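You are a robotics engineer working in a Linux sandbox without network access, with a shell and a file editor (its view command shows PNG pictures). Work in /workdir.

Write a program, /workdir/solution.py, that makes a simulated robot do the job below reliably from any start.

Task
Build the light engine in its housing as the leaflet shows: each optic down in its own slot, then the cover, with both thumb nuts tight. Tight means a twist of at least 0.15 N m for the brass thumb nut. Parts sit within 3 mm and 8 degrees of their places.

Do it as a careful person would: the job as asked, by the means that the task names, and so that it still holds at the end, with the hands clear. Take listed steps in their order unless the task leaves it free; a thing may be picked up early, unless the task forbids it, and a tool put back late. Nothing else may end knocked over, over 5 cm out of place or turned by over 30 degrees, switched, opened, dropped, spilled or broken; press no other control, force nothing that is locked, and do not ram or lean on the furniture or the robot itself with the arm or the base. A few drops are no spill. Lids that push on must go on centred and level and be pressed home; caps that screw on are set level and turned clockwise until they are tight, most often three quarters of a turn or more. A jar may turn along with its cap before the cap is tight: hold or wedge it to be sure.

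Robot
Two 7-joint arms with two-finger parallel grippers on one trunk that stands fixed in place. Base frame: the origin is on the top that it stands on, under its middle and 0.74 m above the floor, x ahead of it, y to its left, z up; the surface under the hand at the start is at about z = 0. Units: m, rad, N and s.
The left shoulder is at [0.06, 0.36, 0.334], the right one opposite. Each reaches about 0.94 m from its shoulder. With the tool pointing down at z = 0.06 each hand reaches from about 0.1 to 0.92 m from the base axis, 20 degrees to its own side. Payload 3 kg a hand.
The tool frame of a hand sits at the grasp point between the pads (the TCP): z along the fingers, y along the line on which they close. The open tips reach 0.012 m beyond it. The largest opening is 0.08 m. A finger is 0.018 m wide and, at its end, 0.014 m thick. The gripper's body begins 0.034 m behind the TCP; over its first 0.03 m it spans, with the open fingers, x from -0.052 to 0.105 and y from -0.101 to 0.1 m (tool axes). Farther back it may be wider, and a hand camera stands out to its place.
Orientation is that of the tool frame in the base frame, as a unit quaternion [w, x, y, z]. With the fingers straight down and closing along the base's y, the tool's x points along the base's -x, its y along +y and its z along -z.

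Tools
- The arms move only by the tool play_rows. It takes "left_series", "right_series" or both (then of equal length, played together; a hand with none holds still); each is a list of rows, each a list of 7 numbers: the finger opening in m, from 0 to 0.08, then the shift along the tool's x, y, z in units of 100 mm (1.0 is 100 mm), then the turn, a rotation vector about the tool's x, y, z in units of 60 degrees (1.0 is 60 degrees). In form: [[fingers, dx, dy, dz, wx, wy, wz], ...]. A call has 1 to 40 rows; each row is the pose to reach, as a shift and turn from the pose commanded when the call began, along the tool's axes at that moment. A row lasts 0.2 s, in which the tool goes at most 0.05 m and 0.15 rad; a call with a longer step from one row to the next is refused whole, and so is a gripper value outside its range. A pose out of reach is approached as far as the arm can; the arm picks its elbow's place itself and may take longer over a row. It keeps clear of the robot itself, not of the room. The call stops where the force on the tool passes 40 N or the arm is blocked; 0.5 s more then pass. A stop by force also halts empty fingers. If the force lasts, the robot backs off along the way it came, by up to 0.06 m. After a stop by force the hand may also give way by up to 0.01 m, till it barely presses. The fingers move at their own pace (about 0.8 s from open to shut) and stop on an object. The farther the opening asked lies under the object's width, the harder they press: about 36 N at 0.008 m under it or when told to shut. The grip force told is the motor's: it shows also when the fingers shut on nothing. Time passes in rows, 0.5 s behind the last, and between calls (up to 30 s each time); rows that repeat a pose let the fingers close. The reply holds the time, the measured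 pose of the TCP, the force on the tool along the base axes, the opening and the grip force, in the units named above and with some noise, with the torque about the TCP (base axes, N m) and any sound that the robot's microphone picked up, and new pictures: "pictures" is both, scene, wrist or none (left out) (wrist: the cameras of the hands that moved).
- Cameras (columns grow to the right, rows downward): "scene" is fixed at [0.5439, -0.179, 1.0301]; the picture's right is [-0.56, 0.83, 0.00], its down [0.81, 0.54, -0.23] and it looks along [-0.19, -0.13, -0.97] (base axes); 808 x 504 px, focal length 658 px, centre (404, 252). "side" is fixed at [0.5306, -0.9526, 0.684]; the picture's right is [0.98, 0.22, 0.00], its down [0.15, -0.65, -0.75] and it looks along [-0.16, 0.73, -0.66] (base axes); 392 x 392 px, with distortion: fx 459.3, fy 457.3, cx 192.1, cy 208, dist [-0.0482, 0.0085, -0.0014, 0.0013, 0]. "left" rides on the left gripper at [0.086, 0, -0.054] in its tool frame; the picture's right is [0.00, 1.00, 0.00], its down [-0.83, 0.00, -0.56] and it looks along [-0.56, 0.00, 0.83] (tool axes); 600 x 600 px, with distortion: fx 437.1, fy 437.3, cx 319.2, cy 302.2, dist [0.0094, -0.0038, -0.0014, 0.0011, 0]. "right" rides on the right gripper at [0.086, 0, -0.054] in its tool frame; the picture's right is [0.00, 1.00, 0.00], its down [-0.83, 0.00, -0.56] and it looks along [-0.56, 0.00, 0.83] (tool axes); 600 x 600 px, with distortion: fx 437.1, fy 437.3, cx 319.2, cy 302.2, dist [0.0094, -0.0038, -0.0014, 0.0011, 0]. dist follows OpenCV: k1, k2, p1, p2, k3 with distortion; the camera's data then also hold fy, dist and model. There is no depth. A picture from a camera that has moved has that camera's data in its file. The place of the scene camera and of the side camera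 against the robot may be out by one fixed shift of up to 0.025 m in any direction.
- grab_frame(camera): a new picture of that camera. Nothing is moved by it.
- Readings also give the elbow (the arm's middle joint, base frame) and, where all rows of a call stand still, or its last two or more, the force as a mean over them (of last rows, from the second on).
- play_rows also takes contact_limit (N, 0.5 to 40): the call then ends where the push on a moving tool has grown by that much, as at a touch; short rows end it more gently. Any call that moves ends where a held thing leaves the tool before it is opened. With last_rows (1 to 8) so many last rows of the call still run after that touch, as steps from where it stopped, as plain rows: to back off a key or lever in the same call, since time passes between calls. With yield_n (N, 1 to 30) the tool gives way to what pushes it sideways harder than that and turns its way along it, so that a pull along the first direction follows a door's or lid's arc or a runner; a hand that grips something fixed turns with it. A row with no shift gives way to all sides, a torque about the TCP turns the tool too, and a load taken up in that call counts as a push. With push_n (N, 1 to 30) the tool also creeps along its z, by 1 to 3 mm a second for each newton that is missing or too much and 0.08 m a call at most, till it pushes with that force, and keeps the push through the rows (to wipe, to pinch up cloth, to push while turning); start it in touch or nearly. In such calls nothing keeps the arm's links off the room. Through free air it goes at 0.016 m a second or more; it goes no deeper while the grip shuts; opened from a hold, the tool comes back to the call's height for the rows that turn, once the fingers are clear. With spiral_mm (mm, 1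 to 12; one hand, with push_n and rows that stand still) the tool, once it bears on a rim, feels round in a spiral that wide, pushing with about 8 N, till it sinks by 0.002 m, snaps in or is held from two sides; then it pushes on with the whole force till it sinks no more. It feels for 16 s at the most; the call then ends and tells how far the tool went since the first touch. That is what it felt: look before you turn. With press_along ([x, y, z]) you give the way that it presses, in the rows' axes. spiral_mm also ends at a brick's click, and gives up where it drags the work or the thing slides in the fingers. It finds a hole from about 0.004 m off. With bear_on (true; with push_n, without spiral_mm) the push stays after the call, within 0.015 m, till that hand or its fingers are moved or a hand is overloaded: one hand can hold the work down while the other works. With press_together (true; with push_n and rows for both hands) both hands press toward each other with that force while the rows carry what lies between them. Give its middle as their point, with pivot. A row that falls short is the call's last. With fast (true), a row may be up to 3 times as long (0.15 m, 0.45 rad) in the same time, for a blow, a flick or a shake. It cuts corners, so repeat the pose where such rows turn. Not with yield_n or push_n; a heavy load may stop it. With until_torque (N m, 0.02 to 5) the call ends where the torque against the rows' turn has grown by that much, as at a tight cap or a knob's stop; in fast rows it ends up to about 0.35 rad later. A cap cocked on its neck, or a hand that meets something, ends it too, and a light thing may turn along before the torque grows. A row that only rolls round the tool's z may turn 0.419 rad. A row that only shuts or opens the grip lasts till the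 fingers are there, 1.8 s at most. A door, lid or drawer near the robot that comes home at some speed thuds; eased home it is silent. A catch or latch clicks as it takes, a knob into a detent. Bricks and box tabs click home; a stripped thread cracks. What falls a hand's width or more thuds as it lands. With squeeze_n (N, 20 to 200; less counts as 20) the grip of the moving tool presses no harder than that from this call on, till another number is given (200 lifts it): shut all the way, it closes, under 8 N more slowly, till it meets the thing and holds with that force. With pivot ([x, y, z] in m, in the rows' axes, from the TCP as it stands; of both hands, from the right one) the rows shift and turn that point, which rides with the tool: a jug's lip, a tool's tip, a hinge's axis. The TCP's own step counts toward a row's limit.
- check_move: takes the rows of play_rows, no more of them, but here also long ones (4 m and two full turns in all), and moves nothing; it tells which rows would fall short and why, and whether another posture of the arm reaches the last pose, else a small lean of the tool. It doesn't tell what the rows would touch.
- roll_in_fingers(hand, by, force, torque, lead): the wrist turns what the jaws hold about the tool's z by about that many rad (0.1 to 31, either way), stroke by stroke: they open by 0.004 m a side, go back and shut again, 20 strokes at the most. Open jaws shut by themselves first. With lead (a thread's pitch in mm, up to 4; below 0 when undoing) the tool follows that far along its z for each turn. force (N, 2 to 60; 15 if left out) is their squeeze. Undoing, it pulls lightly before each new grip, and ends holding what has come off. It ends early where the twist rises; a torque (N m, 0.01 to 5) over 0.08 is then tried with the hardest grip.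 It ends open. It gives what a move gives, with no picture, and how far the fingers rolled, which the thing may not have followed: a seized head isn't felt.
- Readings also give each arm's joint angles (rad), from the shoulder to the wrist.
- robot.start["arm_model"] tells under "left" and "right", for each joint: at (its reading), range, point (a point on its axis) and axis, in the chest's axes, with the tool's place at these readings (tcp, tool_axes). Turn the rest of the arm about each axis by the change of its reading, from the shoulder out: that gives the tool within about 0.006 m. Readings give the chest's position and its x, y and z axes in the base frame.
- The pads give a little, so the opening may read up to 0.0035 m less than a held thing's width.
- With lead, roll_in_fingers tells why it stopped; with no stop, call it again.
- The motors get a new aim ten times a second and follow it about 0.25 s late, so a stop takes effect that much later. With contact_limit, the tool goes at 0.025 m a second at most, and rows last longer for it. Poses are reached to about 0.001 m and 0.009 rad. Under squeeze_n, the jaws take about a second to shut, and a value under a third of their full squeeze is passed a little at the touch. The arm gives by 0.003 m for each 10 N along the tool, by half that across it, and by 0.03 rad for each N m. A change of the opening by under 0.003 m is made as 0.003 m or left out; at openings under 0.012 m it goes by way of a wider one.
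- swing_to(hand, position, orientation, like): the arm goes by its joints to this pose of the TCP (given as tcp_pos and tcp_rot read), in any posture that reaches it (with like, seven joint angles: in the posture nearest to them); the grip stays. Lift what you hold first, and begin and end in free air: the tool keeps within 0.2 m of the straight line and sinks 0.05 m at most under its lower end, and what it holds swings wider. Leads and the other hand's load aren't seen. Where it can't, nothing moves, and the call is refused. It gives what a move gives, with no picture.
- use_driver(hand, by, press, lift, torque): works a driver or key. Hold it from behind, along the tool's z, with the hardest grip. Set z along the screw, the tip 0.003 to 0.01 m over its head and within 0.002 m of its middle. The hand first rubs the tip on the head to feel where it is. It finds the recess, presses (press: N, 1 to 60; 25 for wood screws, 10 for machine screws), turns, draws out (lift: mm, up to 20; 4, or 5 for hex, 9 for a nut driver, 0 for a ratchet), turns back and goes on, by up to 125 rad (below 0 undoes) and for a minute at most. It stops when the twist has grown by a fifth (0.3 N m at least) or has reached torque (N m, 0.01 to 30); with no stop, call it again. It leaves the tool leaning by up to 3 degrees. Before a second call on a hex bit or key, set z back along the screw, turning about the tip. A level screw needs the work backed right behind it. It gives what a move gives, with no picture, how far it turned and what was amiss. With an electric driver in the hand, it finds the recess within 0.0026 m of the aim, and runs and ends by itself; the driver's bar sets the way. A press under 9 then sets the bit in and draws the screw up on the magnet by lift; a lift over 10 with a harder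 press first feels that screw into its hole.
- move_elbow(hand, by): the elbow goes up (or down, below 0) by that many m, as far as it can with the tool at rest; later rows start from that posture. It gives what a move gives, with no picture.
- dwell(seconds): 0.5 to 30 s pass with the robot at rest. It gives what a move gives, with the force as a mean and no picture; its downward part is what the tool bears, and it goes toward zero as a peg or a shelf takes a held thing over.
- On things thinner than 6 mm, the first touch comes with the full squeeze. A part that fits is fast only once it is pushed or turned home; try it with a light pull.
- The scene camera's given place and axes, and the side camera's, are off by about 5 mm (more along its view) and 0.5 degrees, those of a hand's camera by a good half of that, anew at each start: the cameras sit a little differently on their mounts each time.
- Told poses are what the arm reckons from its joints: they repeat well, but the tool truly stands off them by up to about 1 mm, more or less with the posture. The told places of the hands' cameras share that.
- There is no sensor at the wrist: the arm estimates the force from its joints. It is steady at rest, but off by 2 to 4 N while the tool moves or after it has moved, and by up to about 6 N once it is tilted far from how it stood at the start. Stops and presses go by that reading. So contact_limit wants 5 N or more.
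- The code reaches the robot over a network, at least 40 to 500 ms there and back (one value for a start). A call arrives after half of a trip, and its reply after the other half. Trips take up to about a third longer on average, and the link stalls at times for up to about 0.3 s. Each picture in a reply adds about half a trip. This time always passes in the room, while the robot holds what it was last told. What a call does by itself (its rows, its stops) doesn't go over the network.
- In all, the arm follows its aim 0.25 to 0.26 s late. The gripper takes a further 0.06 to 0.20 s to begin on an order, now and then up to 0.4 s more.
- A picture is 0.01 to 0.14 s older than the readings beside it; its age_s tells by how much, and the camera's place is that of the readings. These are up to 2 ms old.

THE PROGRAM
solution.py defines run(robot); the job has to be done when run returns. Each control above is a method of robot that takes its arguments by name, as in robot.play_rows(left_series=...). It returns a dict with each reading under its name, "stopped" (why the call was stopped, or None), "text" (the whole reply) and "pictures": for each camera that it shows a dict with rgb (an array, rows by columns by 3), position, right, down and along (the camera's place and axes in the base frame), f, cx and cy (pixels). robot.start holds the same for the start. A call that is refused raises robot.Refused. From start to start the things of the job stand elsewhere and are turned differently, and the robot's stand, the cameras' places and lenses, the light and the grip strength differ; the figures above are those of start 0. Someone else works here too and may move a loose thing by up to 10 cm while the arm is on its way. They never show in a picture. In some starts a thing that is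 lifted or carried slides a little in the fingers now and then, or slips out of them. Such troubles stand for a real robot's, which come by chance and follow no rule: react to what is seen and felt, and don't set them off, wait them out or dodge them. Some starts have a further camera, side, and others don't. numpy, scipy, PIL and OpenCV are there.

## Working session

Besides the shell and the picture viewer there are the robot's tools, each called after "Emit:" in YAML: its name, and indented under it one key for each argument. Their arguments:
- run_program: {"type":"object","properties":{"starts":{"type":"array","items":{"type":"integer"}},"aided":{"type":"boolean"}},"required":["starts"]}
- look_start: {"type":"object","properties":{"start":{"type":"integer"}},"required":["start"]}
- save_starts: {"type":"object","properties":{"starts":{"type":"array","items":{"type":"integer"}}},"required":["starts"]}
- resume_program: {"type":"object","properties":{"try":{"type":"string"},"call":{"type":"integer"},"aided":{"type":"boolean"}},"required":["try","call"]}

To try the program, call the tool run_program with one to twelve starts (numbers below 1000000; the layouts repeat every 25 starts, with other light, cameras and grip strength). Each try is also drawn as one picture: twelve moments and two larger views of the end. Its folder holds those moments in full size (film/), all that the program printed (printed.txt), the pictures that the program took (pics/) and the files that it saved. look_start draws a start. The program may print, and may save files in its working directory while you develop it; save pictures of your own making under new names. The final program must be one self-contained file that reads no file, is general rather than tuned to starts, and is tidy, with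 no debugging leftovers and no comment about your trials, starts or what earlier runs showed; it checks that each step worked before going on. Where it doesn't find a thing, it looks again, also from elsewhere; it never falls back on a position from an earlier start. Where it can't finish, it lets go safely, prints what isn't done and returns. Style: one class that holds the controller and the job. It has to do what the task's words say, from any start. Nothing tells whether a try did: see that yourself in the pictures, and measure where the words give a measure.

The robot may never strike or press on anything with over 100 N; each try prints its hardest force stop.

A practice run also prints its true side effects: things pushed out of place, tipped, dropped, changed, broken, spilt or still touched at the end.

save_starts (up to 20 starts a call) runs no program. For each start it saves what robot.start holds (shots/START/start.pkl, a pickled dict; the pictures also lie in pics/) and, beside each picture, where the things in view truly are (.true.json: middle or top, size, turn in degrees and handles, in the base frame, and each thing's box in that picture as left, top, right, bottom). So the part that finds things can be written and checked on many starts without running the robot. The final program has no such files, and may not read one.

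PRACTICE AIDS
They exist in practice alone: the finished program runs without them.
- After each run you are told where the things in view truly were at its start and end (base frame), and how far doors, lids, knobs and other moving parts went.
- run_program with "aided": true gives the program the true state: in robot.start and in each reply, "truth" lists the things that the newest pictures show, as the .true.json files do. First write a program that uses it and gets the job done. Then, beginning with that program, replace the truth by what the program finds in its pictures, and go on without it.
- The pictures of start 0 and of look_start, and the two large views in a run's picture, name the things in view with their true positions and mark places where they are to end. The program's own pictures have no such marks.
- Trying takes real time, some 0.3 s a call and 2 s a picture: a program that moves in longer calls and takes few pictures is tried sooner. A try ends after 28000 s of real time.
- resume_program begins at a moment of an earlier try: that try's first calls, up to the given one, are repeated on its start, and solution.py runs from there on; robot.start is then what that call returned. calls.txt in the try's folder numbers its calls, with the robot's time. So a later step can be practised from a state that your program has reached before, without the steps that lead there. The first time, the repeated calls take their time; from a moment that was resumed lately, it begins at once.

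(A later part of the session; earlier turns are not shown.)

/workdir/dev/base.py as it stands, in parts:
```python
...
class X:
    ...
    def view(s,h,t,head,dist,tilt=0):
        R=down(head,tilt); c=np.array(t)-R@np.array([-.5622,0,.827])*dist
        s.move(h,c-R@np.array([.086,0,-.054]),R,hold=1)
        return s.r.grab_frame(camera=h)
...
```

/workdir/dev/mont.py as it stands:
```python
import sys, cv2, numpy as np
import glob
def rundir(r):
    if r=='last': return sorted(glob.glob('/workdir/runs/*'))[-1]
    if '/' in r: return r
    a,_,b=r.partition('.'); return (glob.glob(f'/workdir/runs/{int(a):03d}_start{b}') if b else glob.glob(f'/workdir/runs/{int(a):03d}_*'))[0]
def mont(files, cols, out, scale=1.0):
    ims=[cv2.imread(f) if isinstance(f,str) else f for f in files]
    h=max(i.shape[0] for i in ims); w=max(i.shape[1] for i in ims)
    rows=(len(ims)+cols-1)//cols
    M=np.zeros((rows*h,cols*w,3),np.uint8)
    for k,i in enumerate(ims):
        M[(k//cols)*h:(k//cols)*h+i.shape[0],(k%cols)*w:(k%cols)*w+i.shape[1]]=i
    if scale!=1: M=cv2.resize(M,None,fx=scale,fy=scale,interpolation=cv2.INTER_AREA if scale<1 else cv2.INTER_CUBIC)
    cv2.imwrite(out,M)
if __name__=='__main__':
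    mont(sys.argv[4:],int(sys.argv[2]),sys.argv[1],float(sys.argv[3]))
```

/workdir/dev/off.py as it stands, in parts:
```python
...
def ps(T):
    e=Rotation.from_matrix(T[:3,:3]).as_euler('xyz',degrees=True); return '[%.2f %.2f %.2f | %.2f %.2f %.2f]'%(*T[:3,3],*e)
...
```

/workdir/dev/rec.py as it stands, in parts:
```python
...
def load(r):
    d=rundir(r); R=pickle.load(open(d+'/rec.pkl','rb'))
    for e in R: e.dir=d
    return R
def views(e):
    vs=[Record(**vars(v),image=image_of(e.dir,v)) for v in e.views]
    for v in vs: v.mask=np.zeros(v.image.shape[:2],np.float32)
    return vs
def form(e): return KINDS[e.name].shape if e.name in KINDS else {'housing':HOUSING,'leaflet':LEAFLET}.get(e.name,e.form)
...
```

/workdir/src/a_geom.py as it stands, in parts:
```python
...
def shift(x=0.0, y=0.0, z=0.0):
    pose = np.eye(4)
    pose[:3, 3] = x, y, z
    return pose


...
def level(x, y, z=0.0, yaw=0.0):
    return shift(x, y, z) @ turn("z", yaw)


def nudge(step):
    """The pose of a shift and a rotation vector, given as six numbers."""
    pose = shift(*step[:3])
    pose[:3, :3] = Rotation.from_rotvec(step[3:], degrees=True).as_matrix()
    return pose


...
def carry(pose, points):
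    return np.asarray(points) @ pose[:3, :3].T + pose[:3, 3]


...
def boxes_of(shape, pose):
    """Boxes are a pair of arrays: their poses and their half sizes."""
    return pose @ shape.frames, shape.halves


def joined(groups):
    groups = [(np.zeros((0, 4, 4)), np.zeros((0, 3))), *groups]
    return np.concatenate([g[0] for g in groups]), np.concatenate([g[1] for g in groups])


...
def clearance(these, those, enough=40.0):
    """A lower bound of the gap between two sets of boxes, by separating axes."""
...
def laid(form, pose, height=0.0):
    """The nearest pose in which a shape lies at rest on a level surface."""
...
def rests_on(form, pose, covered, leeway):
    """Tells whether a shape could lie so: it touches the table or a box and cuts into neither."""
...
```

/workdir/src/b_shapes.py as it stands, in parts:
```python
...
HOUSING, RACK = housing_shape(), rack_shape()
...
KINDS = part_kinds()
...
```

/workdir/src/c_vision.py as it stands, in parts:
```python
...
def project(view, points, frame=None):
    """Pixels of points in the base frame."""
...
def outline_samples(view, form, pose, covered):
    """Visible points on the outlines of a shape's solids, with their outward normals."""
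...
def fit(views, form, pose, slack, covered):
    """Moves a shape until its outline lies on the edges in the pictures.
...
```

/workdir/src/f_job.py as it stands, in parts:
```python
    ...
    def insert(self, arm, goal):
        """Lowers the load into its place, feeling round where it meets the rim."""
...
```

```bash
cd /workdir && cat src/b_shapes.py; cat dev/reg.py dev/mkcases.py
```

```text
# ---------------------------------------------------------------- shapes

# Colours are ratios to the colour of the table.
BLACK, DARK, GREY, WHITE = (.22, .22, .22), (.4, .4, .4), (.85, .87, .85), (1.45, 1.45, 1.45)
SILVER, GLASS, CYAN = (1.3, 1.32, 1.28), (1.2, 1.3, 1.3), (1.25, 1.38, 1.4)
BEIGE, BRASS = (1.2, 1.15, 1.05), (1.65, 1.3, .48)
RED, GREEN, BLUE = (1.25, .28, .28), (.28, .8, .36), (.25, .45, .95)
ORANGE, PINK = (1.1, .5, .25), (1.4, .65, .9)
YELLOW, PURPLE = (1.4, 1.15, .25), (.65, .35, 1.0)


def bold(colour):
    return np.ptp(colour) > .3


def solid(frame, half, points, colour, outline):
    """outline tells what shows of the solid's outline: None, all of it ("plain"),
    its long "sides", or the long sides of "bright" paint on a darker ground.
    """
    return Record(frame=frame, half=np.array(half, float), points=carry(frame, points),
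                  colour=colour, outline=outline, round=len(points) > 24)


def block(xs, ys, zs, colour=GREY, outline=None, bevel=0.0, at=np.eye(4)):
    low, high = np.sort([xs, ys, zs]).T
    half = (high - low) / 2
    points = np.concatenate([CORNERS * (half - bevel * (1 - axis)) for axis in np.eye(3)])
    return solid(at @ shift(*(low + half)), half, np.unique(points, axis=0), colour, outline)


def drum(radius, zs, colour=GREY, outline=None, at=np.eye(4)):
    half = (zs[1] - zs[0]) / 2
    points = [(radius * np.cos(a), radius * np.sin(a), z)
              for a in np.radians(np.arange(0, 360, 10)) for z in (-half, half)]
    return solid(at @ shift(z=zs[0] + half), (radius, radius, half), points, colour, outline)


def column(radius, zs, at=np.eye(4)):
    """An eight-sided stand-in for a round obstacle."""
    return [block(span(2 * radius), span(.83 * radius), zs, at=at @ turn("z", yaw))
            for yaw in (0, 45, 90, 135)]


def span(size):
    return -size / 2, size / 2


def shape(solids, period=360):
    """period is the turn about z after which the shape looks the same; 0 if it is round."""
    points = np.concatenate([s.points for s in solids])
    tint = max((s.colour for s in solids if s.outline == "plain"), key=np.ptp, default=GREY)
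    return Record(solids=solids, period=period, points=points, tint=tint, bold=bold(tint),
                  middle=(points.min(axis=0) + points.max(axis=0)) / 2,
                  frames=np.array([s.frame for s in solids]),
                  halves=np.array([s.half for s in solids]),
                  cores=np.array([s.half * ((.7, .7, 1) if s.round else 1) for s in solids]))


# Flat optics: width, thickness and colour.
PLATES = {
    "red panel": (28, 6, RED), "green panel": (28, 6, GREEN), "blue panel": (28, 6, BLUE),
    "mirror": (42, 5, SILVER), "relay lens": (28, 6, ORANGE),
    "pink splitter": (42, 5, PINK), "yellow splitter": (42, 5, YELLOW),
    "lens array": (36, 6, GLASS), "ultraviolet filter": (36, 5, PURPLE),
    "condenser": (36, 8, BLACK), "converter": (36, 8, BRASS),
}
FLOOR, GUIDE_TOP, POST_TOP, STUD_TOP = 12.0, 27.0, 50.5, 63.0
COVER_THICKNESS = 4.0
SURFACES = (0, COVER_THICKNESS, 8, FLOOR, GUIDE_TOP, POST_TOP + COVER_THICKNESS)
# A nut meets its thread at this height over the cover; it is held at NUT_PINCH over its foot.
THREAD_HEIGHT, THREAD_PITCH, NUT_PINCH = 4.8, .8, 16.5

# The leaflet's steps in order, each with its place in the housing. The housing's
# origin lies under the prism; x runs away from the lamp, y away from the objective.
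STEPS = [
    ("prism", level(0, 0, FLOOR)),
    ("red panel", level(24, 0, FLOOR, 90)),
    ("green panel", level(0, 24, FLOOR)),
    ("blue panel", level(-24, 0, FLOOR, 90)),
    ("mirror", level(-53, 0, FLOOR, -45)),
    ("mirror", level(53, 0, FLOOR, 45)),
    ("mirror", level(53, 68, FLOOR, -45)),
    ("relay lens", level(53, 34, FLOOR)),
    ("pink splitter", level(0, 68, FLOOR, -45)),
    ("yellow splitter", level(-53, 68, FLOOR, -45)),
    ("lens array", level(-170, 68, FLOOR, 90)),
    ("lens array", level(-146, 68, FLOOR, 90)),
    ("ultraviolet filter", level(-194, 68, FLOOR, 90)),
    ("condenser", level(-96, 68, FLOOR, 90)),
    ("converter", level(-122, 68, FLOOR, 90)),
    ("objective", level(0, -53, FLOOR)),
    ("cover", level(-62, 68, POST_TOP)),
    ("nut", level(-211, 68, POST_TOP + COVER_THICKNESS)),
    ("nut", level(87, 68, POST_TOP + COVER_THICKNESS)),
]
OPTICS = 16

# The rack has a holder made to measure for each flat optic.
RACK_ROWS = {
    -33: ("mirror", "green panel", "lens array", "pink splitter", "relay lens",
          "ultraviolet filter", "mirror"),
    33: ("condenser", "red panel", "yellow splitter", "lens array", "blue panel",
         "mirror", "converter"),
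}
HOLDERS = [(name, level(x, 32 * (index - 3), 8))
           for x, row in RACK_ROWS.items() for index, name in enumerate(row)]


def guides(width, thickness, height, at, colour):
    return [block((side * (width / 2 - 3.7), side * (width / 2 + 3.3)), span(thickness + 6.6),
                  (0, height), colour, at=at) for side in (-1, 1)]


def plate_solids(name, at=np.eye(4)):
    width, thickness, colour = PLATES[name]
    if "panel" in name:
        windows = [block(span(19), (y, y), (11, 26), WHITE, "sides", at=at) for y in span(thickness + .2)]
        return [block(span(width), span(thickness), (0, 37), WHITE, "plain", 1.3, at),
                block(span(18), span(4.6), (35, 51), colour, "plain", 1, at), *windows]
    # A mirror's narrow sides show their surroundings; the rims of its faces stand out better.
    rims = [block(span(width - 1.2), (y, y), (.6, 37.4), colour, "plain", at=at)
            for y in span(thickness + .2) if name == "mirror"]
    return [block(span(width), span(thickness), (0, 38), colour, "plain", .8, at), *rims]


def housing_shape():
    solids = [block((-232, 109), (37, 99), (0, 8), WHITE, bevel=1.2),
              block((-82, 82), (-75, 37), (0, 8), WHITE, bevel=1.2),
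              block((-219, 96), (41, 95), (8, FLOOR), DARK),
              block((-79, 79), (-33, 41), (8, FLOOR), DARK),
              block((-26, 26), (-75, -33), (8, FLOOR), DARK, "plain", .5)]
    walls = [((-219, 96), (92, 95)), ((-219, -76), (41, 44)), ((76, 96), (41, 44)),
             ((-79, -76), (-33, 41)), ((76, 79), (-33, 41)),
             ((-79, -27), (-33, -30)), ((27, 79), (-33, -30))]
    solids += [block(xs, ys, (FLOOR, 22), BLACK) for xs, ys in walls]
    beams = [((-189, -176), (67, 69), WHITE), ((-164, -152), (67, 69), WHITE),
             ((-140, -129), (67, 69), WHITE), ((-115, -103), (67, 69), WHITE),
             ((-89, -62), (67, 69), WHITE), ((-44, -9), (67, 69), YELLOW),
             ((9, 44), (67, 69), RED), ((-54, -52), (9, 59), BLUE), ((-1, 1), (30, 59), GREEN),
             ((52, 54), (9, 28), RED), ((52, 54), (40, 59), RED),
             ((-44, -30), (-1, 1), BLUE), ((30, 44), (-1, 1), RED)]
    solids += [block(xs, ys, (FLOOR + .1, FLOOR + .1), colour, "bright") for xs, ys, colour in beams]
    for name, place in STEPS:
        if name in PLATES:
            width, thickness, colour = PLATES[name]
            solids += guides(width, thickness, GUIDE_TOP - FLOOR, place, DARK)
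            if colour is not BLACK:
                solids.append(block(span(width), span(thickness + 3), (.2, .2), colour, "bright", at=place))
        elif name == "nut":
            foot = shift(*place[:2, 3])
            solids += [drum(6.5, (FLOOR, POST_TOP), DARK, at=foot),
                       drum(2.5, (POST_TOP, STUD_TOP), SILVER, at=foot)]
    solids += guides(44, 5, 12, level(0, -25, FLOOR), DARK)
    solids += [block((8.3, 16.3), (8.3, 16.3), (FLOOR, 19), DARK, at=turn("z", yaw))
               for yaw in (0, 90, 180, 270)]
    return shape(solids)


def rack_shape():
    solids = [block(span(128), span(224), (0, 8), BEIGE, "plain", 1.2)]
    for name, place in HOLDERS:
        solids += guides(*PLATES[name][:2], 9, place, BEIGE)
    return shape(solids)


@lru_cache(maxsize=256)
def hand_shape(gap):
    """The gripper in the tool frame: the fingers first, then its body and camera."""
    fingers = [block(span(width), (side * (gap / 2 + inner), side * (gap / 2 + outer)), zs)
               for side in (-1, 1)
               for width, inner, outer, zs in ((18, 0, 14.5, (-7, 12)), (19, 8, 20, (-15, -7)),
                                               (21, 10, 25, (-24, -15)), (21, 10, 27, (-36, -24)))]
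    body = [block(span(42), span(202), (-50, -34)), block(span(50), span(206), (-125, -50)),
            block((-52, 0), span(38), (-88, -42)),
            block((-16, 16), span(34), (-24, 3), at=HAND_CAMERA),
            block((20, 92), span(14), (-100, -68))]
    return Record(frames=np.array([s.frame for s in fingers + body]),
                  halves=np.array([s.half for s in fingers + body]))


FINGER_BOXES = 8
CAMERA_TILT = 34.0
HAND_CAMERA = shift(86, 0, -54) @ turn("y", -CAMERA_TILT)
HOUSING, RACK = housing_shape(), rack_shape()
EASEL = shift(z=6) @ turn("x", 57)
LEAFLET = shape([block(span(420), (0, 297), (-2, 0), outline="plain", at=EASEL)])
MAST = shape(column(50, (0, 50)) + column(46, (50, 88))
             + [block((-112, 76), span(58), (88, 110)),
                block(span(36), span(36), (0, 900), at=shift(z=105) @ turn("y", -13))])
OUT_OF_BOUNDS = shape([block(span(4000), (460, 900), (0, 1500))])
ARM_BASE = shape(column(76, (0, 60)) + column(68, (60, 240)) + column(120, (240, 400))
                 + [block((-155, 0), span(190), (0, 80)), block((0, 35), span(196), (0, 18))])


def pinch(point, axis, width, cost=0.0):
    """A firm hold on an upright part: the pads meet at the point, closing along the axis."""
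    return Record(point=np.array(point, float), axis=np.array(axis, float), width=width, cost=cost)


def part_kinds():
    """For each kind of part its shape, its pinches and how deep it sinks into its place."""
    across, through = (1, 0, 0), (0, 1, 0)
    kinds = {}
    for name, (width, thickness, _) in PLATES.items():
        height, thickness = (50, 4.4) if "panel" in name else (30, thickness)
        pinches = [pinch((0, y, 29), across, width, abs(y)) for y in (0, -3, 3)]
        pinches += [pinch((x, 0, height), through, thickness, 12 + abs(x)) for x in (0, -3, 3)]
        kinds[name] = Record(shape=shape(plate_solids(name), 180), pinches=pinches, depth=15)
    cross = [block(span(33), span(1), (34.1, 34.1), PINK, "sides", at=turn("z", yaw)) for yaw in (45, 135)]
    kinds["prism"] = Record(
        shape=shape([block(span(26), span(26), (0, 34), CYAN, "plain", .8), *cross], 90),
        pinches=[pinch((0, 0, 26), axis, 26) for axis in (across, through)], depth=7)
    barrel = shift(z=20) @ turn("x", -90)
    kinds["objective"] = Record(
        shape=shape([block(span(44), (25.5, 30.5), (0, 40), GREY, "plain", .8),
                     drum(13.25, (8.7, 25.5), BLACK, "sides", barrel),
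                     drum(15, (-9, 8.7), BLACK, "sides", barrel),
                     drum(16, (-5.8, -4.2), SILVER, "plain", barrel),
                     drum(16.75, (-30, -9), DARK, "plain", barrel),
                     block(span(20), (-18, -10), (0, 7), BLACK, "plain", .8)]),
        pinches=[pinch((0, -15, 22), across, 33.5), pinch((0, 28, 32), across, 44, 10)], depth=12)
    ribs = [block(span(260), (side * 17, side * 19), (COVER_THICKNESS, 6.5), DARK) for side in (-1, 1)]
    kinds["cover"] = Record(
        shape=shape([block(span(316), span(46), (0, COVER_THICKNESS), DARK, "plain"),
                     block(span(70), span(10), (COVER_THICKNESS, 18), DARK, "plain", 1.5), *ribs], 180),
        pinches=[pinch((x, 0, 19.5), through, 10, abs(x) / 2) for x in (0, -13, 13, -26, 26)], depth=12.5)
    turned = [drum(radius, zs, BRASS, "plain")
              for radius, *zs in ((7.2, 0, 2.2), (5.4, 2.2, 6), (11.1, 6, 16), (11.1, 16, 16.1))]
    kinds["nut"] = Record(
        shape=shape([*turned, *(drum(2.3, zs, BLACK, "plain") for zs in ((16.1, 16.2), (-.1, 0)))], 0),
        pinches=[pinch((0, 0, NUT_PINCH), turn("z", yaw)[:3, 0], 22) for yaw in range(0, 180, 30)], depth=3.7)
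    return kinds


KINDS = part_kinds()
# Two lines across the top of the objective's ribbed ring: opposite its foot, and beside that.
RIB_LINES = [[(x, y, 20 + np.sqrt(16.75 ** 2 - x ** 2)) for x in np.arange(-6, 6.1, .5)] for y in (-14.5, -22)]

# reg.py k n [ids...] : offline examine on the saved cases
import sys; sys.path.insert(0,'/workdir/dev')
from cs import *
def examine(c,f,guesses,wide):
    vs=c.views[:3]; r=settle(vs,f,guesses,c.covered); s='%.2f'%r.share
    if wide or r.share<.75:
        r=settle(vs,f,guesses+any_poses(vs,f,c.centre,c.covered),c.covered); s+=' %.2f'%r.share
        if r.share>.45 and len(c.views)>3: r=settle(c.views,f,[r.pose],c.covered)
    return r,s
def off_by(f,a,b):
    A,B=carry(a,f.points),carry(b,f.points); return norm(A[:,None]-B,axis=2).min(1).max()
if __name__=='__main__':
  for n in (sys.argv[3:] or names())[int(sys.argv[1])::int(sys.argv[2])]:
    if n.startswith('39.32') and int(n.split('.')[2])>1200: continue
    c=case(n); t=time.time(); r,s=examine(c,c.form,c.guesses,c.why in('slip','miss'))
    print(n,c.name,c.why,'old',' '.join(c.line.replace('None','[').split('[')[0].split()[-3:]),'new',s,'-> %.2f %.0f'%(r.share,r.proof),'off %.1f'%off_by(c.form,r.pose,c.out) if r.pose is not None else 'off none','%.0fs'%(time.time()-t),flush=True)
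    if r.pose is not None: np.save(f'/tmp/reg_{n}.npy',r.pose)
import sys,re,os; sys.path.insert(0,'/workdir/dev')
from rec import *
log=lambda *a:None
exec(open('/workdir/src/e_ctrl.py').read()+'\n'+open('/workdir/src/f_job.py').read())
os.makedirs('/workdir/dev/cases',exist_ok=True)
for r in sys.argv[1:]:
    d=rundir(r)
    if not os.path.exists(d+'/rec.pkl') or len(glob.glob(d+'/pics/*.png'))<20: print(r,'gone'); continue
    R=load(r); S=pickle.load(open(d+'/snap.pkl','rb')); n=0; why=''
    for l in open(d+'/log.txt'):
        if 'SETBACK' in l: why='slip' if 'slipped' in l else 'miss' if 'close' in l else 'other'
        if ' option ' in l: why=''
        m=re.match(r'(\d+) examined ([a-z ]+) \d',l)
        if not m: continue
        c,name=int(m[1]),m[2]
        es=[e for e in R if e.op=='fit' and e.name==name and e.call<=c]
        if not es or c-es[-1].call>12: continue
        e=max(es[-6:],key=lambda e:e.support*e.count)
        b=LightEngineBuilder.__new__(LightEngineBuilder); vars(b).update(pickle.loads(S[max(k for k in S if k<=c-2)]))
        for t in b.things: t.form=KINDS[t.name].shape if t.name in KINDS else {"housing":HOUSING,"rack":RACK,"leaflet":LEAFLET}[t.name]
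        ps_=[t for t in b.missing() if t.name==name]
        if not ps_ or not ps_[0].guesses: continue
        part=ps_[0]; vs=views(e)
        filled=b.clutter(b.housing,b.rack,*(p for p in b.parts if p.name=='cover'))
        alike=b.clutter(b.housing,b.rack,*(p for p in b.parts if p.name=='cover' or not same_hue(p.form.tint,part.form.tint)))
        for v in vs: v.png=cv2.imencode('.png',v.image.astype(np.uint8))[1]; del v.image,v.mask
        centre=carry(part.guesses[0],part.form.middle); centre[2]=15
        pickle.dump(Record(name=name,why=why,views=vs,covered=e.covered,filled=filled,alike=alike,framed=b.clutter(),guesses=part.guesses,centre=centre,out=e.out,housing=b.housing.pose,line=l),open(f'/workdir/dev/cases/{r}.{c}.pkl','wb')); n+=1
    print(r,n,flush=True)
```

```bash
cd /workdir && cat > /tmp/c89.py <<'EOF'
import sys; sys.path.insert(0,'/workdir/dev')
from rec import *
R=load('50.89')
es=[e for e in R if e.op=='fit' and e.call==698 and e.name=='cover']
f=KINDS['cover'].shape
for e in es[:6]: print(ps(e.pose),ps(e.out),'%.2f'%e.support,e.count,rests_on(f,e.out,e.covered,2.5))
e=es[0]
fr,h=e.covered
b=boxes_of(f,e.out)
for i in range(len(h)):
    c=clearance(b,(fr[i:i+1],h[i:i+1]))
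    if c<5: print(i,len(h),c,fr[i][:3,3],h[i])
EOF
python3 /tmp/c89.py; sed -n '/^def clearance/,$p' src/a_geom.py
```

```text
[459.33 -121.14 0.70 | -0.05 -0.25 150.20] [457.76 -121.01 -3.28 | 1.59 0.28 150.06] 0.77 729 False
[337.17 -156.74 49.84 | 0.07 0.06 135.14] [328.95 -157.59 49.24 | 0.54 -0.71 135.50] 0.57 633 True
[459.36 -121.17 0.00 | 0.00 0.00 150.20] [457.39 -120.78 -2.53 | 0.05 0.14 150.09] 0.76 729 False
[337.17 -156.73 54.50 | -0.00 -0.00 135.14] [333.16 -158.66 54.18 | 0.00 0.05 135.12] 0.48 655 True
[328.95 -157.59 49.24 | 0.54 -0.71 135.50] [328.88 -157.54 49.42 | 0.42 -0.70 135.49] 0.56 634 True
[333.16 -158.66 54.18 | 0.00 0.05 135.12] [331.41 -158.10 52.38 | 0.24 0.29 134.34] 0.49 650 True
def clearance(these, those, enough=40.0):
    """A lower bound of the gap between two sets of boxes, by separating axes."""
    (frames_a, halves_a), (frames_b, halves_b) = these, those
    apart = frames_a[:, None, :3, 3] - frames_b[None, :, :3, 3]
    outside = np.abs(np.einsum("abi,bij->abj", apart, frames_b[:, :3, :3])) - halves_b
    rough = norm(np.maximum(outside, 0), axis=2) - norm(halves_a, axis=1)[:, None]
    a, b = np.nonzero(rough < enough)
    if not len(a):
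        return enough
    axes_a, axes_b = frames_a[a, :3, :3], frames_b[b, :3, :3]
    rows_a, rows_b = axes_a.transpose(0, 2, 1), axes_b.transpose(0, 2, 1)
    crossed = np.cross(rows_a[:, :, None], rows_b[:, None]).reshape(-1, 9, 3)
    axes = np.concatenate([rows_a, rows_b, unit(crossed + 1e-7)], axis=1)
    gaps = (np.abs(axes @ apart[a, b, :, None])
            - np.abs(axes @ axes_a) @ halves_a[a, :, None]
            - np.abs(axes @ axes_b) @ halves_b[b, :, None])
    return min(enough, gaps.max(axis=(1, 2)).min())


def laid(form, pose, height=0.0):
    """The nearest pose in which a shape lies at rest on a level surface."""
    facets = ConvexHull(form.points - form.middle).equations
    axis = np.argmax(np.abs(pose[2, :3]))
    base = pose[:3, :3] @ facets[np.argmax(facets[:, axis] / facets[:, 3] * pose[2, axis]), :3]
    middle = carry(pose, form.middle)
    lean = unit(np.cross(base, (0, 0, -1))) * np.degrees(np.arccos(min(-base[2], 1)))
    pose = nudge([*middle, *lean]) @ shift(*-middle) @ pose
    return shift(z=height - carry(pose, form.points)[:, 2].min()) @ pose


def grounded(form, pose):
    """The pose with the same turn in which a shape touches the table with its middle over the origin."""
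    return shift(*-carry(pose, form.middle)[:2], -carry(pose, form.points)[:, 2].min()) @ pose


def rests_of(form):
    """The six ways in which a shape can lie on the table: upright first, upside down last."""
    turns = [turn(axis, degrees) for axis, degrees in zip("xxxyyx", (0, 90, -90, 90, -90, 180))]
    return [laid(form, pose @ shift(*-form.middle)) for pose in turns]


def tipped(form, rest):
    """A way to lie and, for a stubby shape, the poses on an edge from which it drops into it."""
    size = np.ptp(carry(rest, form.points), axis=0)
    leans = product("xy", (-13, 13)) if size.min() > .55 * size[2] else ()
    leaning = [turn(axis, degrees) @ rest for axis, degrees in leans]
    return [shift(z=-carry(pose, form.points)[:, 2].min()) @ pose for pose in (rest, *leaning)]


def sunk(form, pose, covered):
    """The pose in which a shape that sinks straight down meets a box or the table."""
    while (gap := min(lowest(*boxes_of(form, pose)), clearance(boxes_of(form, pose), covered))) > .5:
        pose = shift(z=-gap) @ pose
    return pose


def top_foremost(form, pose, before):
    """Of the two ends of a plain plate that has toppled, takes the one for its top that likely is."""
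    way = carry(pose, form.middle) - carry(before, form.middle)
    if pose[:3, 2] @ (before[:3, 2] + .5 * unit(way * (1, 1, 0))) > 0:
        return pose
    return pose @ shift(*2 * form.middle) @ turn("x", 180)


def rests_on(form, pose, covered, leeway):
    """Tells whether a shape could lie so: it touches the table or a box and cuts into neither."""
    frames, halves = boxes_of(form, pose)
    height = carry(pose, form.points)[:, 2].min()
    large = [array[covered[1].max(axis=1) > 8] for array in covered]
    return (min(height, clearance((frames, form.cores), large) + 1) > -leeway
            and min(height, clearance((frames, halves), covered)) < leeway)


def blocked(eye, points, boxes, margin=0.0):
    """Tells for each box and each point whether the box stands between it and the eye."""
    result = np.zeros((len(boxes[0]), len(points)), bool)
    rays = (points - eye).T
    for row, frame, half in zip(result, *boxes):
        origin = ((eye - frame[:3, 3]) @ frame[:3, :3])[:, None]
        pace = 1 / (frame[:3, :3].T @ rays + 1e-9)
        middle, spread = -origin * pace, (half + margin)[:, None] * np.abs(pace)
        enters, leaves = (middle - spread).max(axis=0), (middle + spread).min(axis=0)
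        row[:] = (enters < leaves) & (enters < 1) & (leaves > 0)
    return result
```

```bash
cd /workdir && cat > /tmp/c89b.py <<'EOF'
import sys; sys.path.insert(0,'/workdir/dev')
from rec import *
R=load(sys.argv[1])
es=[e for e in R if e.op=='fit' and e.call==int(sys.argv[2]) and e.name=='cover']
f=KINDS['cover'].shape
e=es[0]; vs=views(e)
p=level(*eval(sys.argv[3])) if len(sys.argv)>3 else laid(f,e.pose)
r=fit(vs,f,p,(2,2,0,0,0,1),e.covered); print(ps(r.pose),r.support,r.share)
ims=[]
for v in vs[:3]:
  for x in (-140,0,140):
    c=project(v,carry(r.pose,(x,0,4))); z=3.6; size=330
    M=np.array([[z,0,size/2-z*c[0]],[0,z,size/2-z*c[1]]]); im=cv2.warpAffine((255*(v.image[...,::-1]/160)**.8).clip(0,255).astype(np.uint8),M,(size,size),flags=cv2.INTER_CUBIC)
    for q in outline_samples(v,f,r.pose,joined([e.covered,v.robot])).pixels: cv2.circle(im,tuple(np.round((M[:,:2]@q+M[:,2])*4).astype(int).tolist()),4,(0,255,0),-1,8,2)
    for s in (-1,1):
      for a in np.arange(0,6.28,.8):
        q=project(v,carry(r.pose,(s*149+3.1*np.cos(a),3.1*np.sin(a),4))); cv2.circle(im,tuple(np.round((M[:,:2]@q+M[:,2])*4).astype(int).tolist()),4,(0,0,255),-1,8,2)
    ims.append(im)
mont(ims,3,'/workdir/view/m1.png')
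EOF
python3 /tmp/c89b.py 50.89 698
```

```text
[457.17 -119.71 0.00 | 0.00 0.00 150.00] 0.6507503410641201 0.5019235
```

View /workdir/view/m1.png

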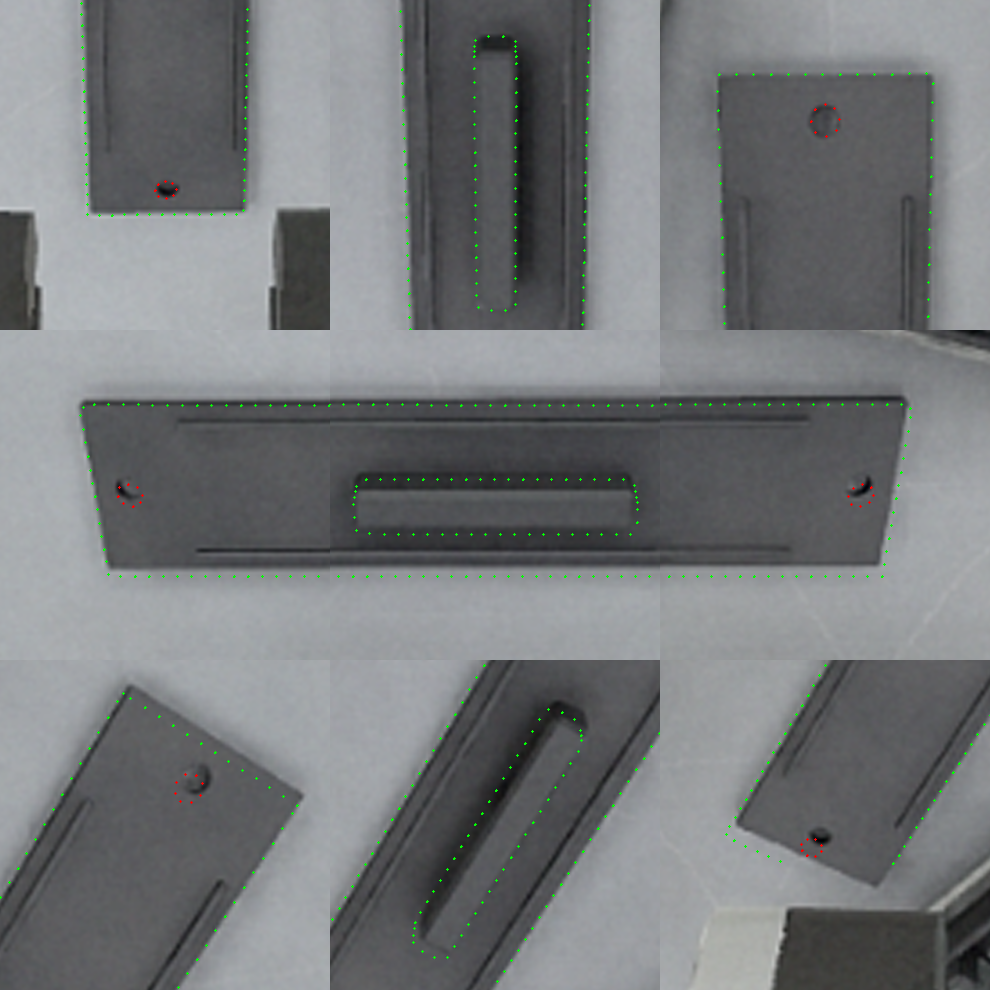

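```bash
cd /workdir && grep " cal " runs/050_start89/log.txt | cut -c1-200; echo; for d in runs/050_*; do echo -n "${d#runs/} "; grep -c " cal " $d/log.txt | tr '\n' ' '; grep " cal " $d/log.txt | awk 'NR==1{s=$1} $1<s+60{l=$0;n++} END{print n, l}' | cut -c1-170; done;  grep " cal " runs/043_start50/log.txt | tail -1; grep -E "option|lowered" runs/050_start89/log.txt | awk '/option/{printf "\n%s %s %s %s:", $1,$3,$4,$5} /lowered/{printf " %s",$3}'
```

```text
25 cal 0.99 468 [0.02 0.15 -0.44 0.23 0.02 0.01 -3.03 -3.23 -0.03 0.00 -0.03 0.14] 0.22
28 cal 0.99 617 [-0.06 0.17 0.19 0.59 0.11 -0.11 -4.55 -3.11 -1.44 -0.02 0.09 0.28] 0.28
31 cal 0.99 465 [1.61 -0.50 0.27 0.57 0.12 -0.08 -5.43 -1.57 -1.84 -0.06 0.08 0.28] 0.27
34 cal 0.99 619 [0.86 0.26 0.06 0.54 0.20 0.25 -4.89 -1.71 -1.58 -0.02 -0.02 -0.05] 0.41
37 cal 0.99 542 [1.36 0.29 -0.76 0.59 0.20 0.04 -5.42 -1.56 -0.56 -0.14 -0.04 0.14] 0.48
40 cal 0.98 389 [1.23 0.06 -0.92 0.56 0.25 0.06 -5.56 -1.65 -0.60 -0.07 -0.02 0.15] 0.51
43 cal 0.99 523 [1.18 -0.20 -1.02 0.45 0.24 0.08 -5.49 -1.65 -0.46 -0.03 -0.04 0.13] 0.53
46 cal 0.98 371 [1.23 -0.18 -1.03 0.45 0.24 0.08 -5.51 -1.64 -0.44 -0.04 -0.05 0.13] 0.51
49 cal 0.99 542 [1.29 -0.22 -0.92 0.46 0.23 0.05 -5.52 -1.63 -0.51 -0.07 -0.06 0.14] 0.50
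529 cal 0.91 243 [0.03 -1.54 6.23 0.06 0.04 0.01 2.39 3.34 0.43 0.01 0.00 -0.51] 0.35
532 cal 0.98 218 [0.02 -1.70 6.10 0.01 0.04 0.02 2.31 3.37 0.58 0.03 0.02 -0.55] 0.33
535 cal 0.97 177 [3.89 -0.88 6.36 -0.00 0.09 -0.02 2.53 -0.80 0.80 0.01 0.01 -0.50] 0.32
539 cal 0.96 396 [2.39 -0.03 7.42 -0.10 0.30 -0.28 1.10 -0.54 0.63 -0.02 0.03 -0.16] 0.31
544 cal 0.99 352 [2.19 -0.05 7.68 -0.10 0.31 -0.34 0.94 -0.43 0.27 -0.02 0.02 -0.12] 0.31
548 cal 0.97 231 [2.28 -0.01 7.71 -0.08 0.28 -0.34 0.94 -0.40 0.28 -0.02 0.01 -0.12] 0.33
554 cal 0.94 334 [2.28 0.06 7.74 -0.06 0.28 -0.35 0.98 -0.40 0.24 -0.00 -0.01 -0.11] 0.32
558 cal 0.98 165 [2.15 0.17 7.80 -0.03 0.31 -0.33 0.95 -0.40 0.26 0.04 -0.02 -0.10] 0.34
562 cal 0.99 410 [2.13 0.39 7.66 0.01 0.31 -0.32 0.91 -0.44 0.37 0.05 0.00 -0.12] 0.34

050_start101 18 9 48 cal 0.99 552 [0.32 0.05 -0.81 0.14 0.05 -0.06 -0.70 -1.14 -0.51 -0.07 -0.15 0.17] 0.47
050_start74 18 9 46 cal 0.99 564 [1.81 2.82 4.22 -0.00 0.03 0.05 -1.55 3.52 -0.40 0.05 -0.02 -0.23] 0.32
050_start75 18 9 47 cal 0.99 561 [-1.29 2.04 0.69 0.23 -0.04 -0.06 1.76 0.27 0.25 -0.00 0.09 -0.02] 0.42
050_start77 18 9 45 cal 0.99 563 [1.12 -2.77 6.58 -0.23 0.20 -0.15 -3.51 -0.27 -0.34 0.10 0.09 0.17] 0.33
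050_start80 18 9 45 cal 0.99 561 [0.09 -0.58 2.99 0.06 0.26 -0.11 -2.69 0.36 -0.48 -0.08 -0.00 0.02] 0.32
050_start82 18 9 52 cal 0.99 560 [2.37 -3.01 3.50 -0.06 0.00 -0.19 -3.04 -2.44 -0.33 -0.05 0.06 0.07] 0.39
050_start86 18 9 48 cal 0.99 548 [2.83 0.30 -1.96 -0.12 -0.05 0.13 -2.48 0.72 -0.41 -0.04 0.04 -0.01] 0.28
050_start88 18 9 45 cal 0.99 559 [0.42 2.20 -2.31 -0.01 -0.26 -0.05 1.90 2.01 0.45 0.06 -0.05 0.11] 0.38
050_start89 18 9 49 cal 0.99 542 [1.29 -0.22 -0.92 0.46 0.23 0.05 -5.52 -1.63 -0.51 -0.07 -0.06 0.14] 0.50
050_start93 18 9 49 cal 0.99 566 [-0.60 -0.66 6.23 0.05 -0.13 0.03 1.25 -1.86 -0.49 0.07 0.08 -0.00] 0.31
050_start95 18 12 81 cal 0.98 437 [2.94 1.63 -4.03 -0.16 -0.15 -0.11 0.40 0.75 -0.03 0.04 0.07 0.10] 0.33
050_start96 18 9 45 cal 0.99 564 [-0.95 0.44 5.01 -0.18 0.04 -0.10 0.81 1.94 -0.13 0.02 0.08 0.05] 0.33
626 cal 0.85 222 [-1.01 -1.37 4.09 -0.22 -0.15 0.06 1.34 0.53 1.22 0.05 -0.01 -0.10] 0.36

74 right prism 42.79: -0.50
99 right prism 27.15: 5.99 0.79
122 right red panel: 2.22
143 right green panel: -0.06
164 right blue panel: 13.76 0.36
196 right blue panel: -0.02
230 right blue panel: -0.98
256 right blue panel: 0.88
277 right mirror 38.89: 12.86 -0.14
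300 right mirror 25.46: 0.29
321 right mirror 19.97: -0.12
342 right relay lens: -0.60
363 right pink splitter: -0.21
384 right yellow splitter: 13.27 0.27
407 right lens array: 13.25 -0.05
430 right lens array: 12.97 -0.33
453 right ultraviolet filter: 12.97 -0.03
476 right condenser 17.82: -0.61
497 right converter 17.72: -0.35
521 left objective 45.05:
565 left objective 15.64: -0.10
603 left objective 6.73: 0.39
656 right cover 15.98: 13.05 12.75 12.45 12.65 12.35 12.15 11.85 11.75 -0.10
```

```bash
cd /workdir && cat > dev/cal2.py <<'EOF'
import sys; sys.path.insert(0,'/workdir/dev')
from rec import *
from scipy.optimize import least_squares
for run in sys.argv[1:]:
    R=load(run)
    es=[e for e in R if e.op=='fit' and e.name=='housing' and e.slack[3]==.3][:9]
    far=[e for e in R if e.op=='fit' and e.call<es[0].call and e.views[-1].tool is not None]
    ms=[]
    for e in es: ms+=fit(views(e),HOUSING,e.out,(1,1,1,.3,.3,.3),e.covered).matches
    fm=[]; seen=set()
    for e in far:
        for v in views(e):
            if v.call not in seen:
                seen.add(v.call); r=fit([v],HOUSING,es[-1].out,(3,3,3,.3,.3,.7),es[0].covered)
                if r.support>.6 and r.count>100: fm+=r.matches
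    start=es[-1].out
    def solve(ms,extra):
        doubt=np.array([3,3,4,.3,.3,.3,30,30,1,.1,.1,3]+extra)
        def misses(g):
            mount,pose=nudge(g[:6]),start@nudge(g[6:12]); out=[]
            for m in ms:
                v=Record(**vars(m.view)); v.fx*=1+g[12]/100; v.fy*=1+g[12]/100; v.dist=[v.dist[0]+g[13]/100,*v.dist[1:]]; v.cx+=g[14]; v.cy+=g[15]
                out.append((project(v,carry(pose,m.points),v.told@mount)-m.pixels)*m.normals)
            return np.concatenate([g/doubt,.5*np.concatenate(out).sum(axis=1)])
        g=least_squares(misses,np.zeros(16),x_scale=doubt).x
        print(run,len(ms),' '.join('%.2f'%x for x in g),'rms %.2f'%(2*np.std(misses(g))))
    solve(ms,[1e-4]*4); solve(ms,[1,1,3,3]); solve(ms+fm,[1e-4]*4)
EOF
python3 dev/cal2.py 50.89 50.101 50.75 50.82 50.74
```

```text
50.89 9 1.29 -0.21 -0.93 0.46 0.23 0.05 0.18 -0.21 -0.39 0.07 0.11 0.00 -0.00 -0.00 -0.00 0.00 rms 0.50
50.89 9 1.22 -0.12 -1.02 0.37 0.17 0.06 0.18 -0.22 -0.36 0.08 0.11 -0.00 0.02 -0.12 -0.63 0.91 rms 0.50
50.89 12 0.77 -1.24 -0.48 0.22 0.37 0.13 0.16 -0.29 -0.90 0.15 0.14 -0.05 0.00 0.00 -0.00 0.00 rms 0.62
50.101 9 0.32 0.05 -0.80 0.14 0.05 -0.06 -0.26 0.00 -0.01 -0.10 -0.18 -0.01 0.00 -0.00 0.00 -0.00 rms 0.47
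50.101 9 0.28 -0.14 -0.81 0.21 0.07 -0.05 -0.27 -0.01 -0.16 -0.08 -0.16 -0.02 0.30 -0.71 0.06 -0.91 rms 0.44
50.101 12 0.02 0.31 -0.95 0.20 0.13 -0.00 -0.29 -0.03 0.01 -0.09 -0.16 -0.05 0.00 -0.00 -0.00 -0.00 rms 0.47
50.75 9 -1.31 2.03 0.70 0.23 -0.03 -0.06 0.32 -0.00 -0.28 -0.06 0.04 0.01 0.00 0.00 0.00 -0.00 rms 0.42
50.75 9 -1.22 1.97 0.51 0.23 0.05 -0.06 0.33 0.01 -0.34 -0.06 0.05 0.02 0.15 -0.05 0.87 -0.18 rms 0.41
50.75 12 -1.25 1.82 0.77 0.17 -0.05 -0.05 0.32 -0.01 -0.36 -0.05 0.03 0.01 0.00 0.00 0.00 -0.00 rms 0.41
50.82 9 2.36 -3.01 3.50 -0.06 0.00 -0.19 -0.07 0.24 0.02 -0.06 -0.16 -0.02 -0.00 -0.00 -0.00 -0.00 rms 0.39
50.82 9 2.31 -3.05 4.36 0.07 -0.06 -0.19 -0.07 0.24 0.12 -0.10 -0.17 -0.02 -0.45 -0.12 -0.63 -1.18 rms 0.37
50.82 12 2.52 -2.66 3.34 0.03 -0.04 -0.22 -0.07 0.26 0.20 -0.10 -0.17 -0.00 -0.00 -0.00 -0.00 0.00 rms 0.40
50.74 9 1.78 2.79 4.27 -0.01 0.03 0.07 -0.03 -0.25 -0.09 -0.03 0.02 0.01 0.00 -0.00 0.00 0.00 rms 0.34
50.74 9 1.81 2.81 3.98 -0.06 0.07 0.06 -0.02 -0.25 -0.13 -0.03 0.03 0.01 0.17 -0.02 0.33 0.48 rms 0.34
50.74 12 1.59 2.68 4.29 -0.03 0.08 0.11 -0.05 -0.26 -0.14 -0.01 0.02 -0.02 0.00 -0.00 -0.00 0.00 rms 0.35
```

```bash
cd /workdir && cat > dev/cal3.py <<'EOF'
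import sys; sys.path.insert(0,'/workdir/dev')
from rec import *
from scipy.optimize import least_squares
for run in sys.argv[1:]:
    R=load(run)
    es=[e for e in R if e.op=='fit' and e.name=='housing' and e.slack[3]==.3][:9]
    ms=[]
    for e in es: ms+=fit(views(e),HOUSING,e.out,(1,1,1,.3,.3,.3),e.covered).matches
    start=es[-1].out
    def solve(ms,extra,per=0):
        doubt=np.array([3,3,4,.3,.3,.3,30,30,1,.1,.1,3]+extra+[per or 1e-4]*27)
        def misses(g):
            mount,pose=nudge(g[:6]),start@nudge(g[6:12]); out=[]
            for i,m in enumerate(ms):
                v=m.view; c=shift(*v.tool[:3,3])
                fr=c@nudge([*g[14+3*i:17+3*i],g[12],g[13],0])@inv(c)@v.told@mount
                out.append((project(v,carry(pose,m.points),fr)-m.pixels)*m.normals)
            return np.concatenate([g/doubt,.5*np.concatenate(out).sum(axis=1)])
        g=least_squares(misses,np.zeros(len(doubt)),x_scale=doubt).x
        print(run,len(ms),' '.join('%.2f'%x for x in g[:14]),'rms %.2f'%(2*np.std(misses(g))))
        if per:
            for i,m in enumerate(ms): print('   ',ps(m.view.tool),g[14+3*i:17+3*i].round(2))
    solve(ms,[1e-4]*2); solve(ms,[.3,.3]); solve(ms,[1e-4]*2,.7)
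EOF
python3 dev/cal3.py 50.89 50.101
```

```text
50.89 9 1.29 -0.21 -0.93 0.46 0.23 0.05 0.18 -0.21 -0.39 0.07 0.11 0.00 0.00 0.00 rms 0.50
50.89 9 1.53 -0.47 -0.75 0.41 0.16 0.00 -0.18 -0.33 -0.59 0.03 0.18 0.03 0.08 0.18 rms 0.44
50.89 9 1.90 -0.83 -1.00 0.29 0.06 -0.05 0.32 -0.11 -0.32 0.14 0.08 0.08 -0.00 0.00 rms 0.19
    [298.10 -157.70 217.70 | -179.76 -9.79 150.09] [-0.45  0.34 -0.28]
    [381.50 -229.20 106.80 | 179.95 -0.25 150.20] [ 0.21 -0.28  0.18]
    [288.70 -120.30 126.00 | -179.81 -16.71 -150.16] [-0.06 -0.23 -0.14]
    [395.20 -181.70 118.60 | -179.83 -34.36 -150.32] [-0.1   0.51  0.48]
    [394.50 -257.10 107.40 | -180.00 0.00 -120.00] [0.32 0.15 0.13]
    [282.40 -130.10 107.60 | -179.76 0.27 -60.10] [ 0.24 -0.05  0.03]
    [317.50 -144.70 199.50 | 179.96 -34.13 -59.98] [-0.11  0.07 -0.09]
    [294.10 -117.50 106.70 | -179.78 -0.06 30.02] [-0.16 -0.25 -0.01]
    [371.50 -201.30 142.40 | 180.00 -29.80 -59.71] [ 0.11 -0.26 -0.16]
50.101 9 0.32 0.05 -0.80 0.14 0.05 -0.06 -0.26 0.00 -0.01 -0.10 -0.18 -0.01 -0.00 -0.00 rms 0.47
50.101 9 0.42 -0.15 -0.69 0.10 0.02 -0.07 -0.38 0.36 -0.28 0.03 -0.16 -0.01 -0.07 -0.15 rms 0.45
50.101 9 0.26 0.51 -0.69 0.23 0.06 -0.05 -0.29 -0.02 0.07 -0.03 -0.08 -0.04 0.00 -0.00 rms 0.18
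    [398.80 195.10 218.30 | 179.88 -10.10 0.01] [-0.09  0.15 -0.4 ]
    [308.40 131.90 107.10 | 179.86 0.08 -30.02] [ 0.13  0.1  -0.06]
    [421.40 274.50 123.70 | -179.74 -0.02 60.10] [-0.26 -0.28 -0.01]
    [310.20 138.90 119.60 | 179.64 -33.90 59.94] [0.3  0.23 0.07]
    [295.40 145.70 106.70 | -179.86 -0.21 59.90] [ 0.17  0.16 -0.  ]
    [408.40 272.20 106.90 | 180.00 0.00 120.25] [-0.36 -0.35  0.09]
    [387.40 175.20 199.50 | -179.91 -33.96 149.55] [0.53 0.01 0.17]
    [401.10 239.90 107.40 | -179.94 0.10 -119.59] [-0.44 -0.14  0.03]
    [330.40 161.70 142.20 | -180.00 -30.12 -150.11] [0.03 0.12 0.07]
```

```bash
cd /workdir && cat > dev/cal4.py <<'EOF'
import sys; sys.path.insert(0,'/workdir/dev')
from rec import *
from scipy.optimize import least_squares
for run in sys.argv[1:]:
    R=load(run)
    cal=[e for e in R if e.op=='fit' and e.name=='housing' and e.slack[3]==.3]
    es=cal[:9]
    ms=[]
    for e in es: ms+=fit(views(e),HOUSING,e.out,(1,1,1,.3,.3,.3),e.covered).matches
    start=es[-1].out
    later=[]; seen=set(); err=None
    for e in R:
        if e.op=='fit' and e.call>es[-1].call and e.name!='rack' and e.slack[2] in (3,.5) and (e.name=='housing' and e.slack[0]==.8 or e.slack[0]==1.5):
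            for v0 in e.views:
                if v0.call in seen: continue
                seen.add(v0.call)
                er=inv(v0.told)@v0.frame
                if err is None: err=er
                if norm(er-err)>1e-3: continue
                v=views(Record(views=[v0],dir=e.dir))[0]
                fr,h=e.covered
                if e.name!='housing':
                    hb=boxes_of(HOUSING,start)[0][:,:3,3]; k=norm(fr[:,None,:3,3]-hb,axis=2).min(1)>2.5; fr,h=joined([(fr[k],h[k]),boxes_of(form(e),e.out)])
                r=fit([v],HOUSING,start,(1.5,1.5,1.5,0,0,.1),(fr,h))
                if r.support>.8 and r.count>120: later+=r.matches
    def solve(per,tilt):
        doubt=np.array([3,3,4,.3,.3,.3,30,30,1,.1,.1,3]+([per or 1e-4]*3+[tilt or 1e-4]*3)*9)
        def misses(g):
            mount,pose=nudge(g[:6]),start@nudge(g[6:12]); out=[]
            for i,m in enumerate(ms):
                v=m.view
                out.append((project(v,carry(pose,m.points),v.told@mount@nudge(g[12+6*i:18+6*i]))-m.pixels)*m.normals)
            return np.concatenate([g/doubt,.5*np.concatenate(out).sum(axis=1)])
        g=least_squares(misses,np.zeros(len(doubt)),x_scale=doubt).x
        mount,pose=nudge(g[:6]),start@nudge(g[6:12]); o=[]
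        for m in later:
            t=least_squares(lambda t:np.r_[t/5,((project(m.view,carry(shift(*t)@pose,m.points),m.view.told@mount)-m.pixels)*m.normals).sum(1)],np.zeros(2)).x
            o.append((m.view.told[2,3],norm(t)))
        o=np.array(o); rms=lambda k:np.sqrt(np.mean(o[k,1]**2)) if k.any() else -1
        return '%.2f/%.2f'%(rms(o[:,0]<220),rms(o[:,0]>=220))
    print(run,len(later),solve(0,0),solve(.3,0),solve(.7,0),solve(.3,.05),flush=True)
EOF
(python3 dev/cal4.py 50.89 50.101 50.75 50.82 50.74 50.77 > /tmp/a.txt 2>&1 &  python3 dev/cal4.py 50.80 50.86 50.88 50.93 50.95 50.96 > /tmp/b.txt 2>&1; wait); cat /tmp/a.txt /tmp/b.txt
```

```text
50.89 46 0.42/-1.00 0.44/-1.00 0.47/-1.00 0.45/-1.00
50.101 7 0.36/-1.00 0.31/-1.00 0.30/-1.00 0.32/-1.00
50.75 47 0.23/0.53 0.25/0.50 0.26/0.52 0.24/0.51
50.82 48 0.39/0.71 0.44/0.66 0.44/0.64 0.44/0.66
50.74 48 0.28/0.34 0.25/0.31 0.25/0.31 0.26/0.32
50.77 43 0.21/-1.00 0.23/-1.00 0.25/-1.00 0.22/-1.00
50.80 7 1.16/2.31 1.23/2.27 1.27/2.26 1.24/2.25
50.86 43 0.22/0.14 0.22/0.18 0.22/0.20 0.21/0.18
50.88 44 0.26/0.63 0.26/0.51 0.26/0.48 0.26/0.50
50.93 47 0.25/0.47 0.26/0.39 0.27/0.36 0.26/0.41
50.95 6 3.31/4.61 3.40/4.54 3.42/4.49 3.40/4.51
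50.96 48 0.28/0.46 0.28/0.43 0.29/0.45 0.28/0.43
```

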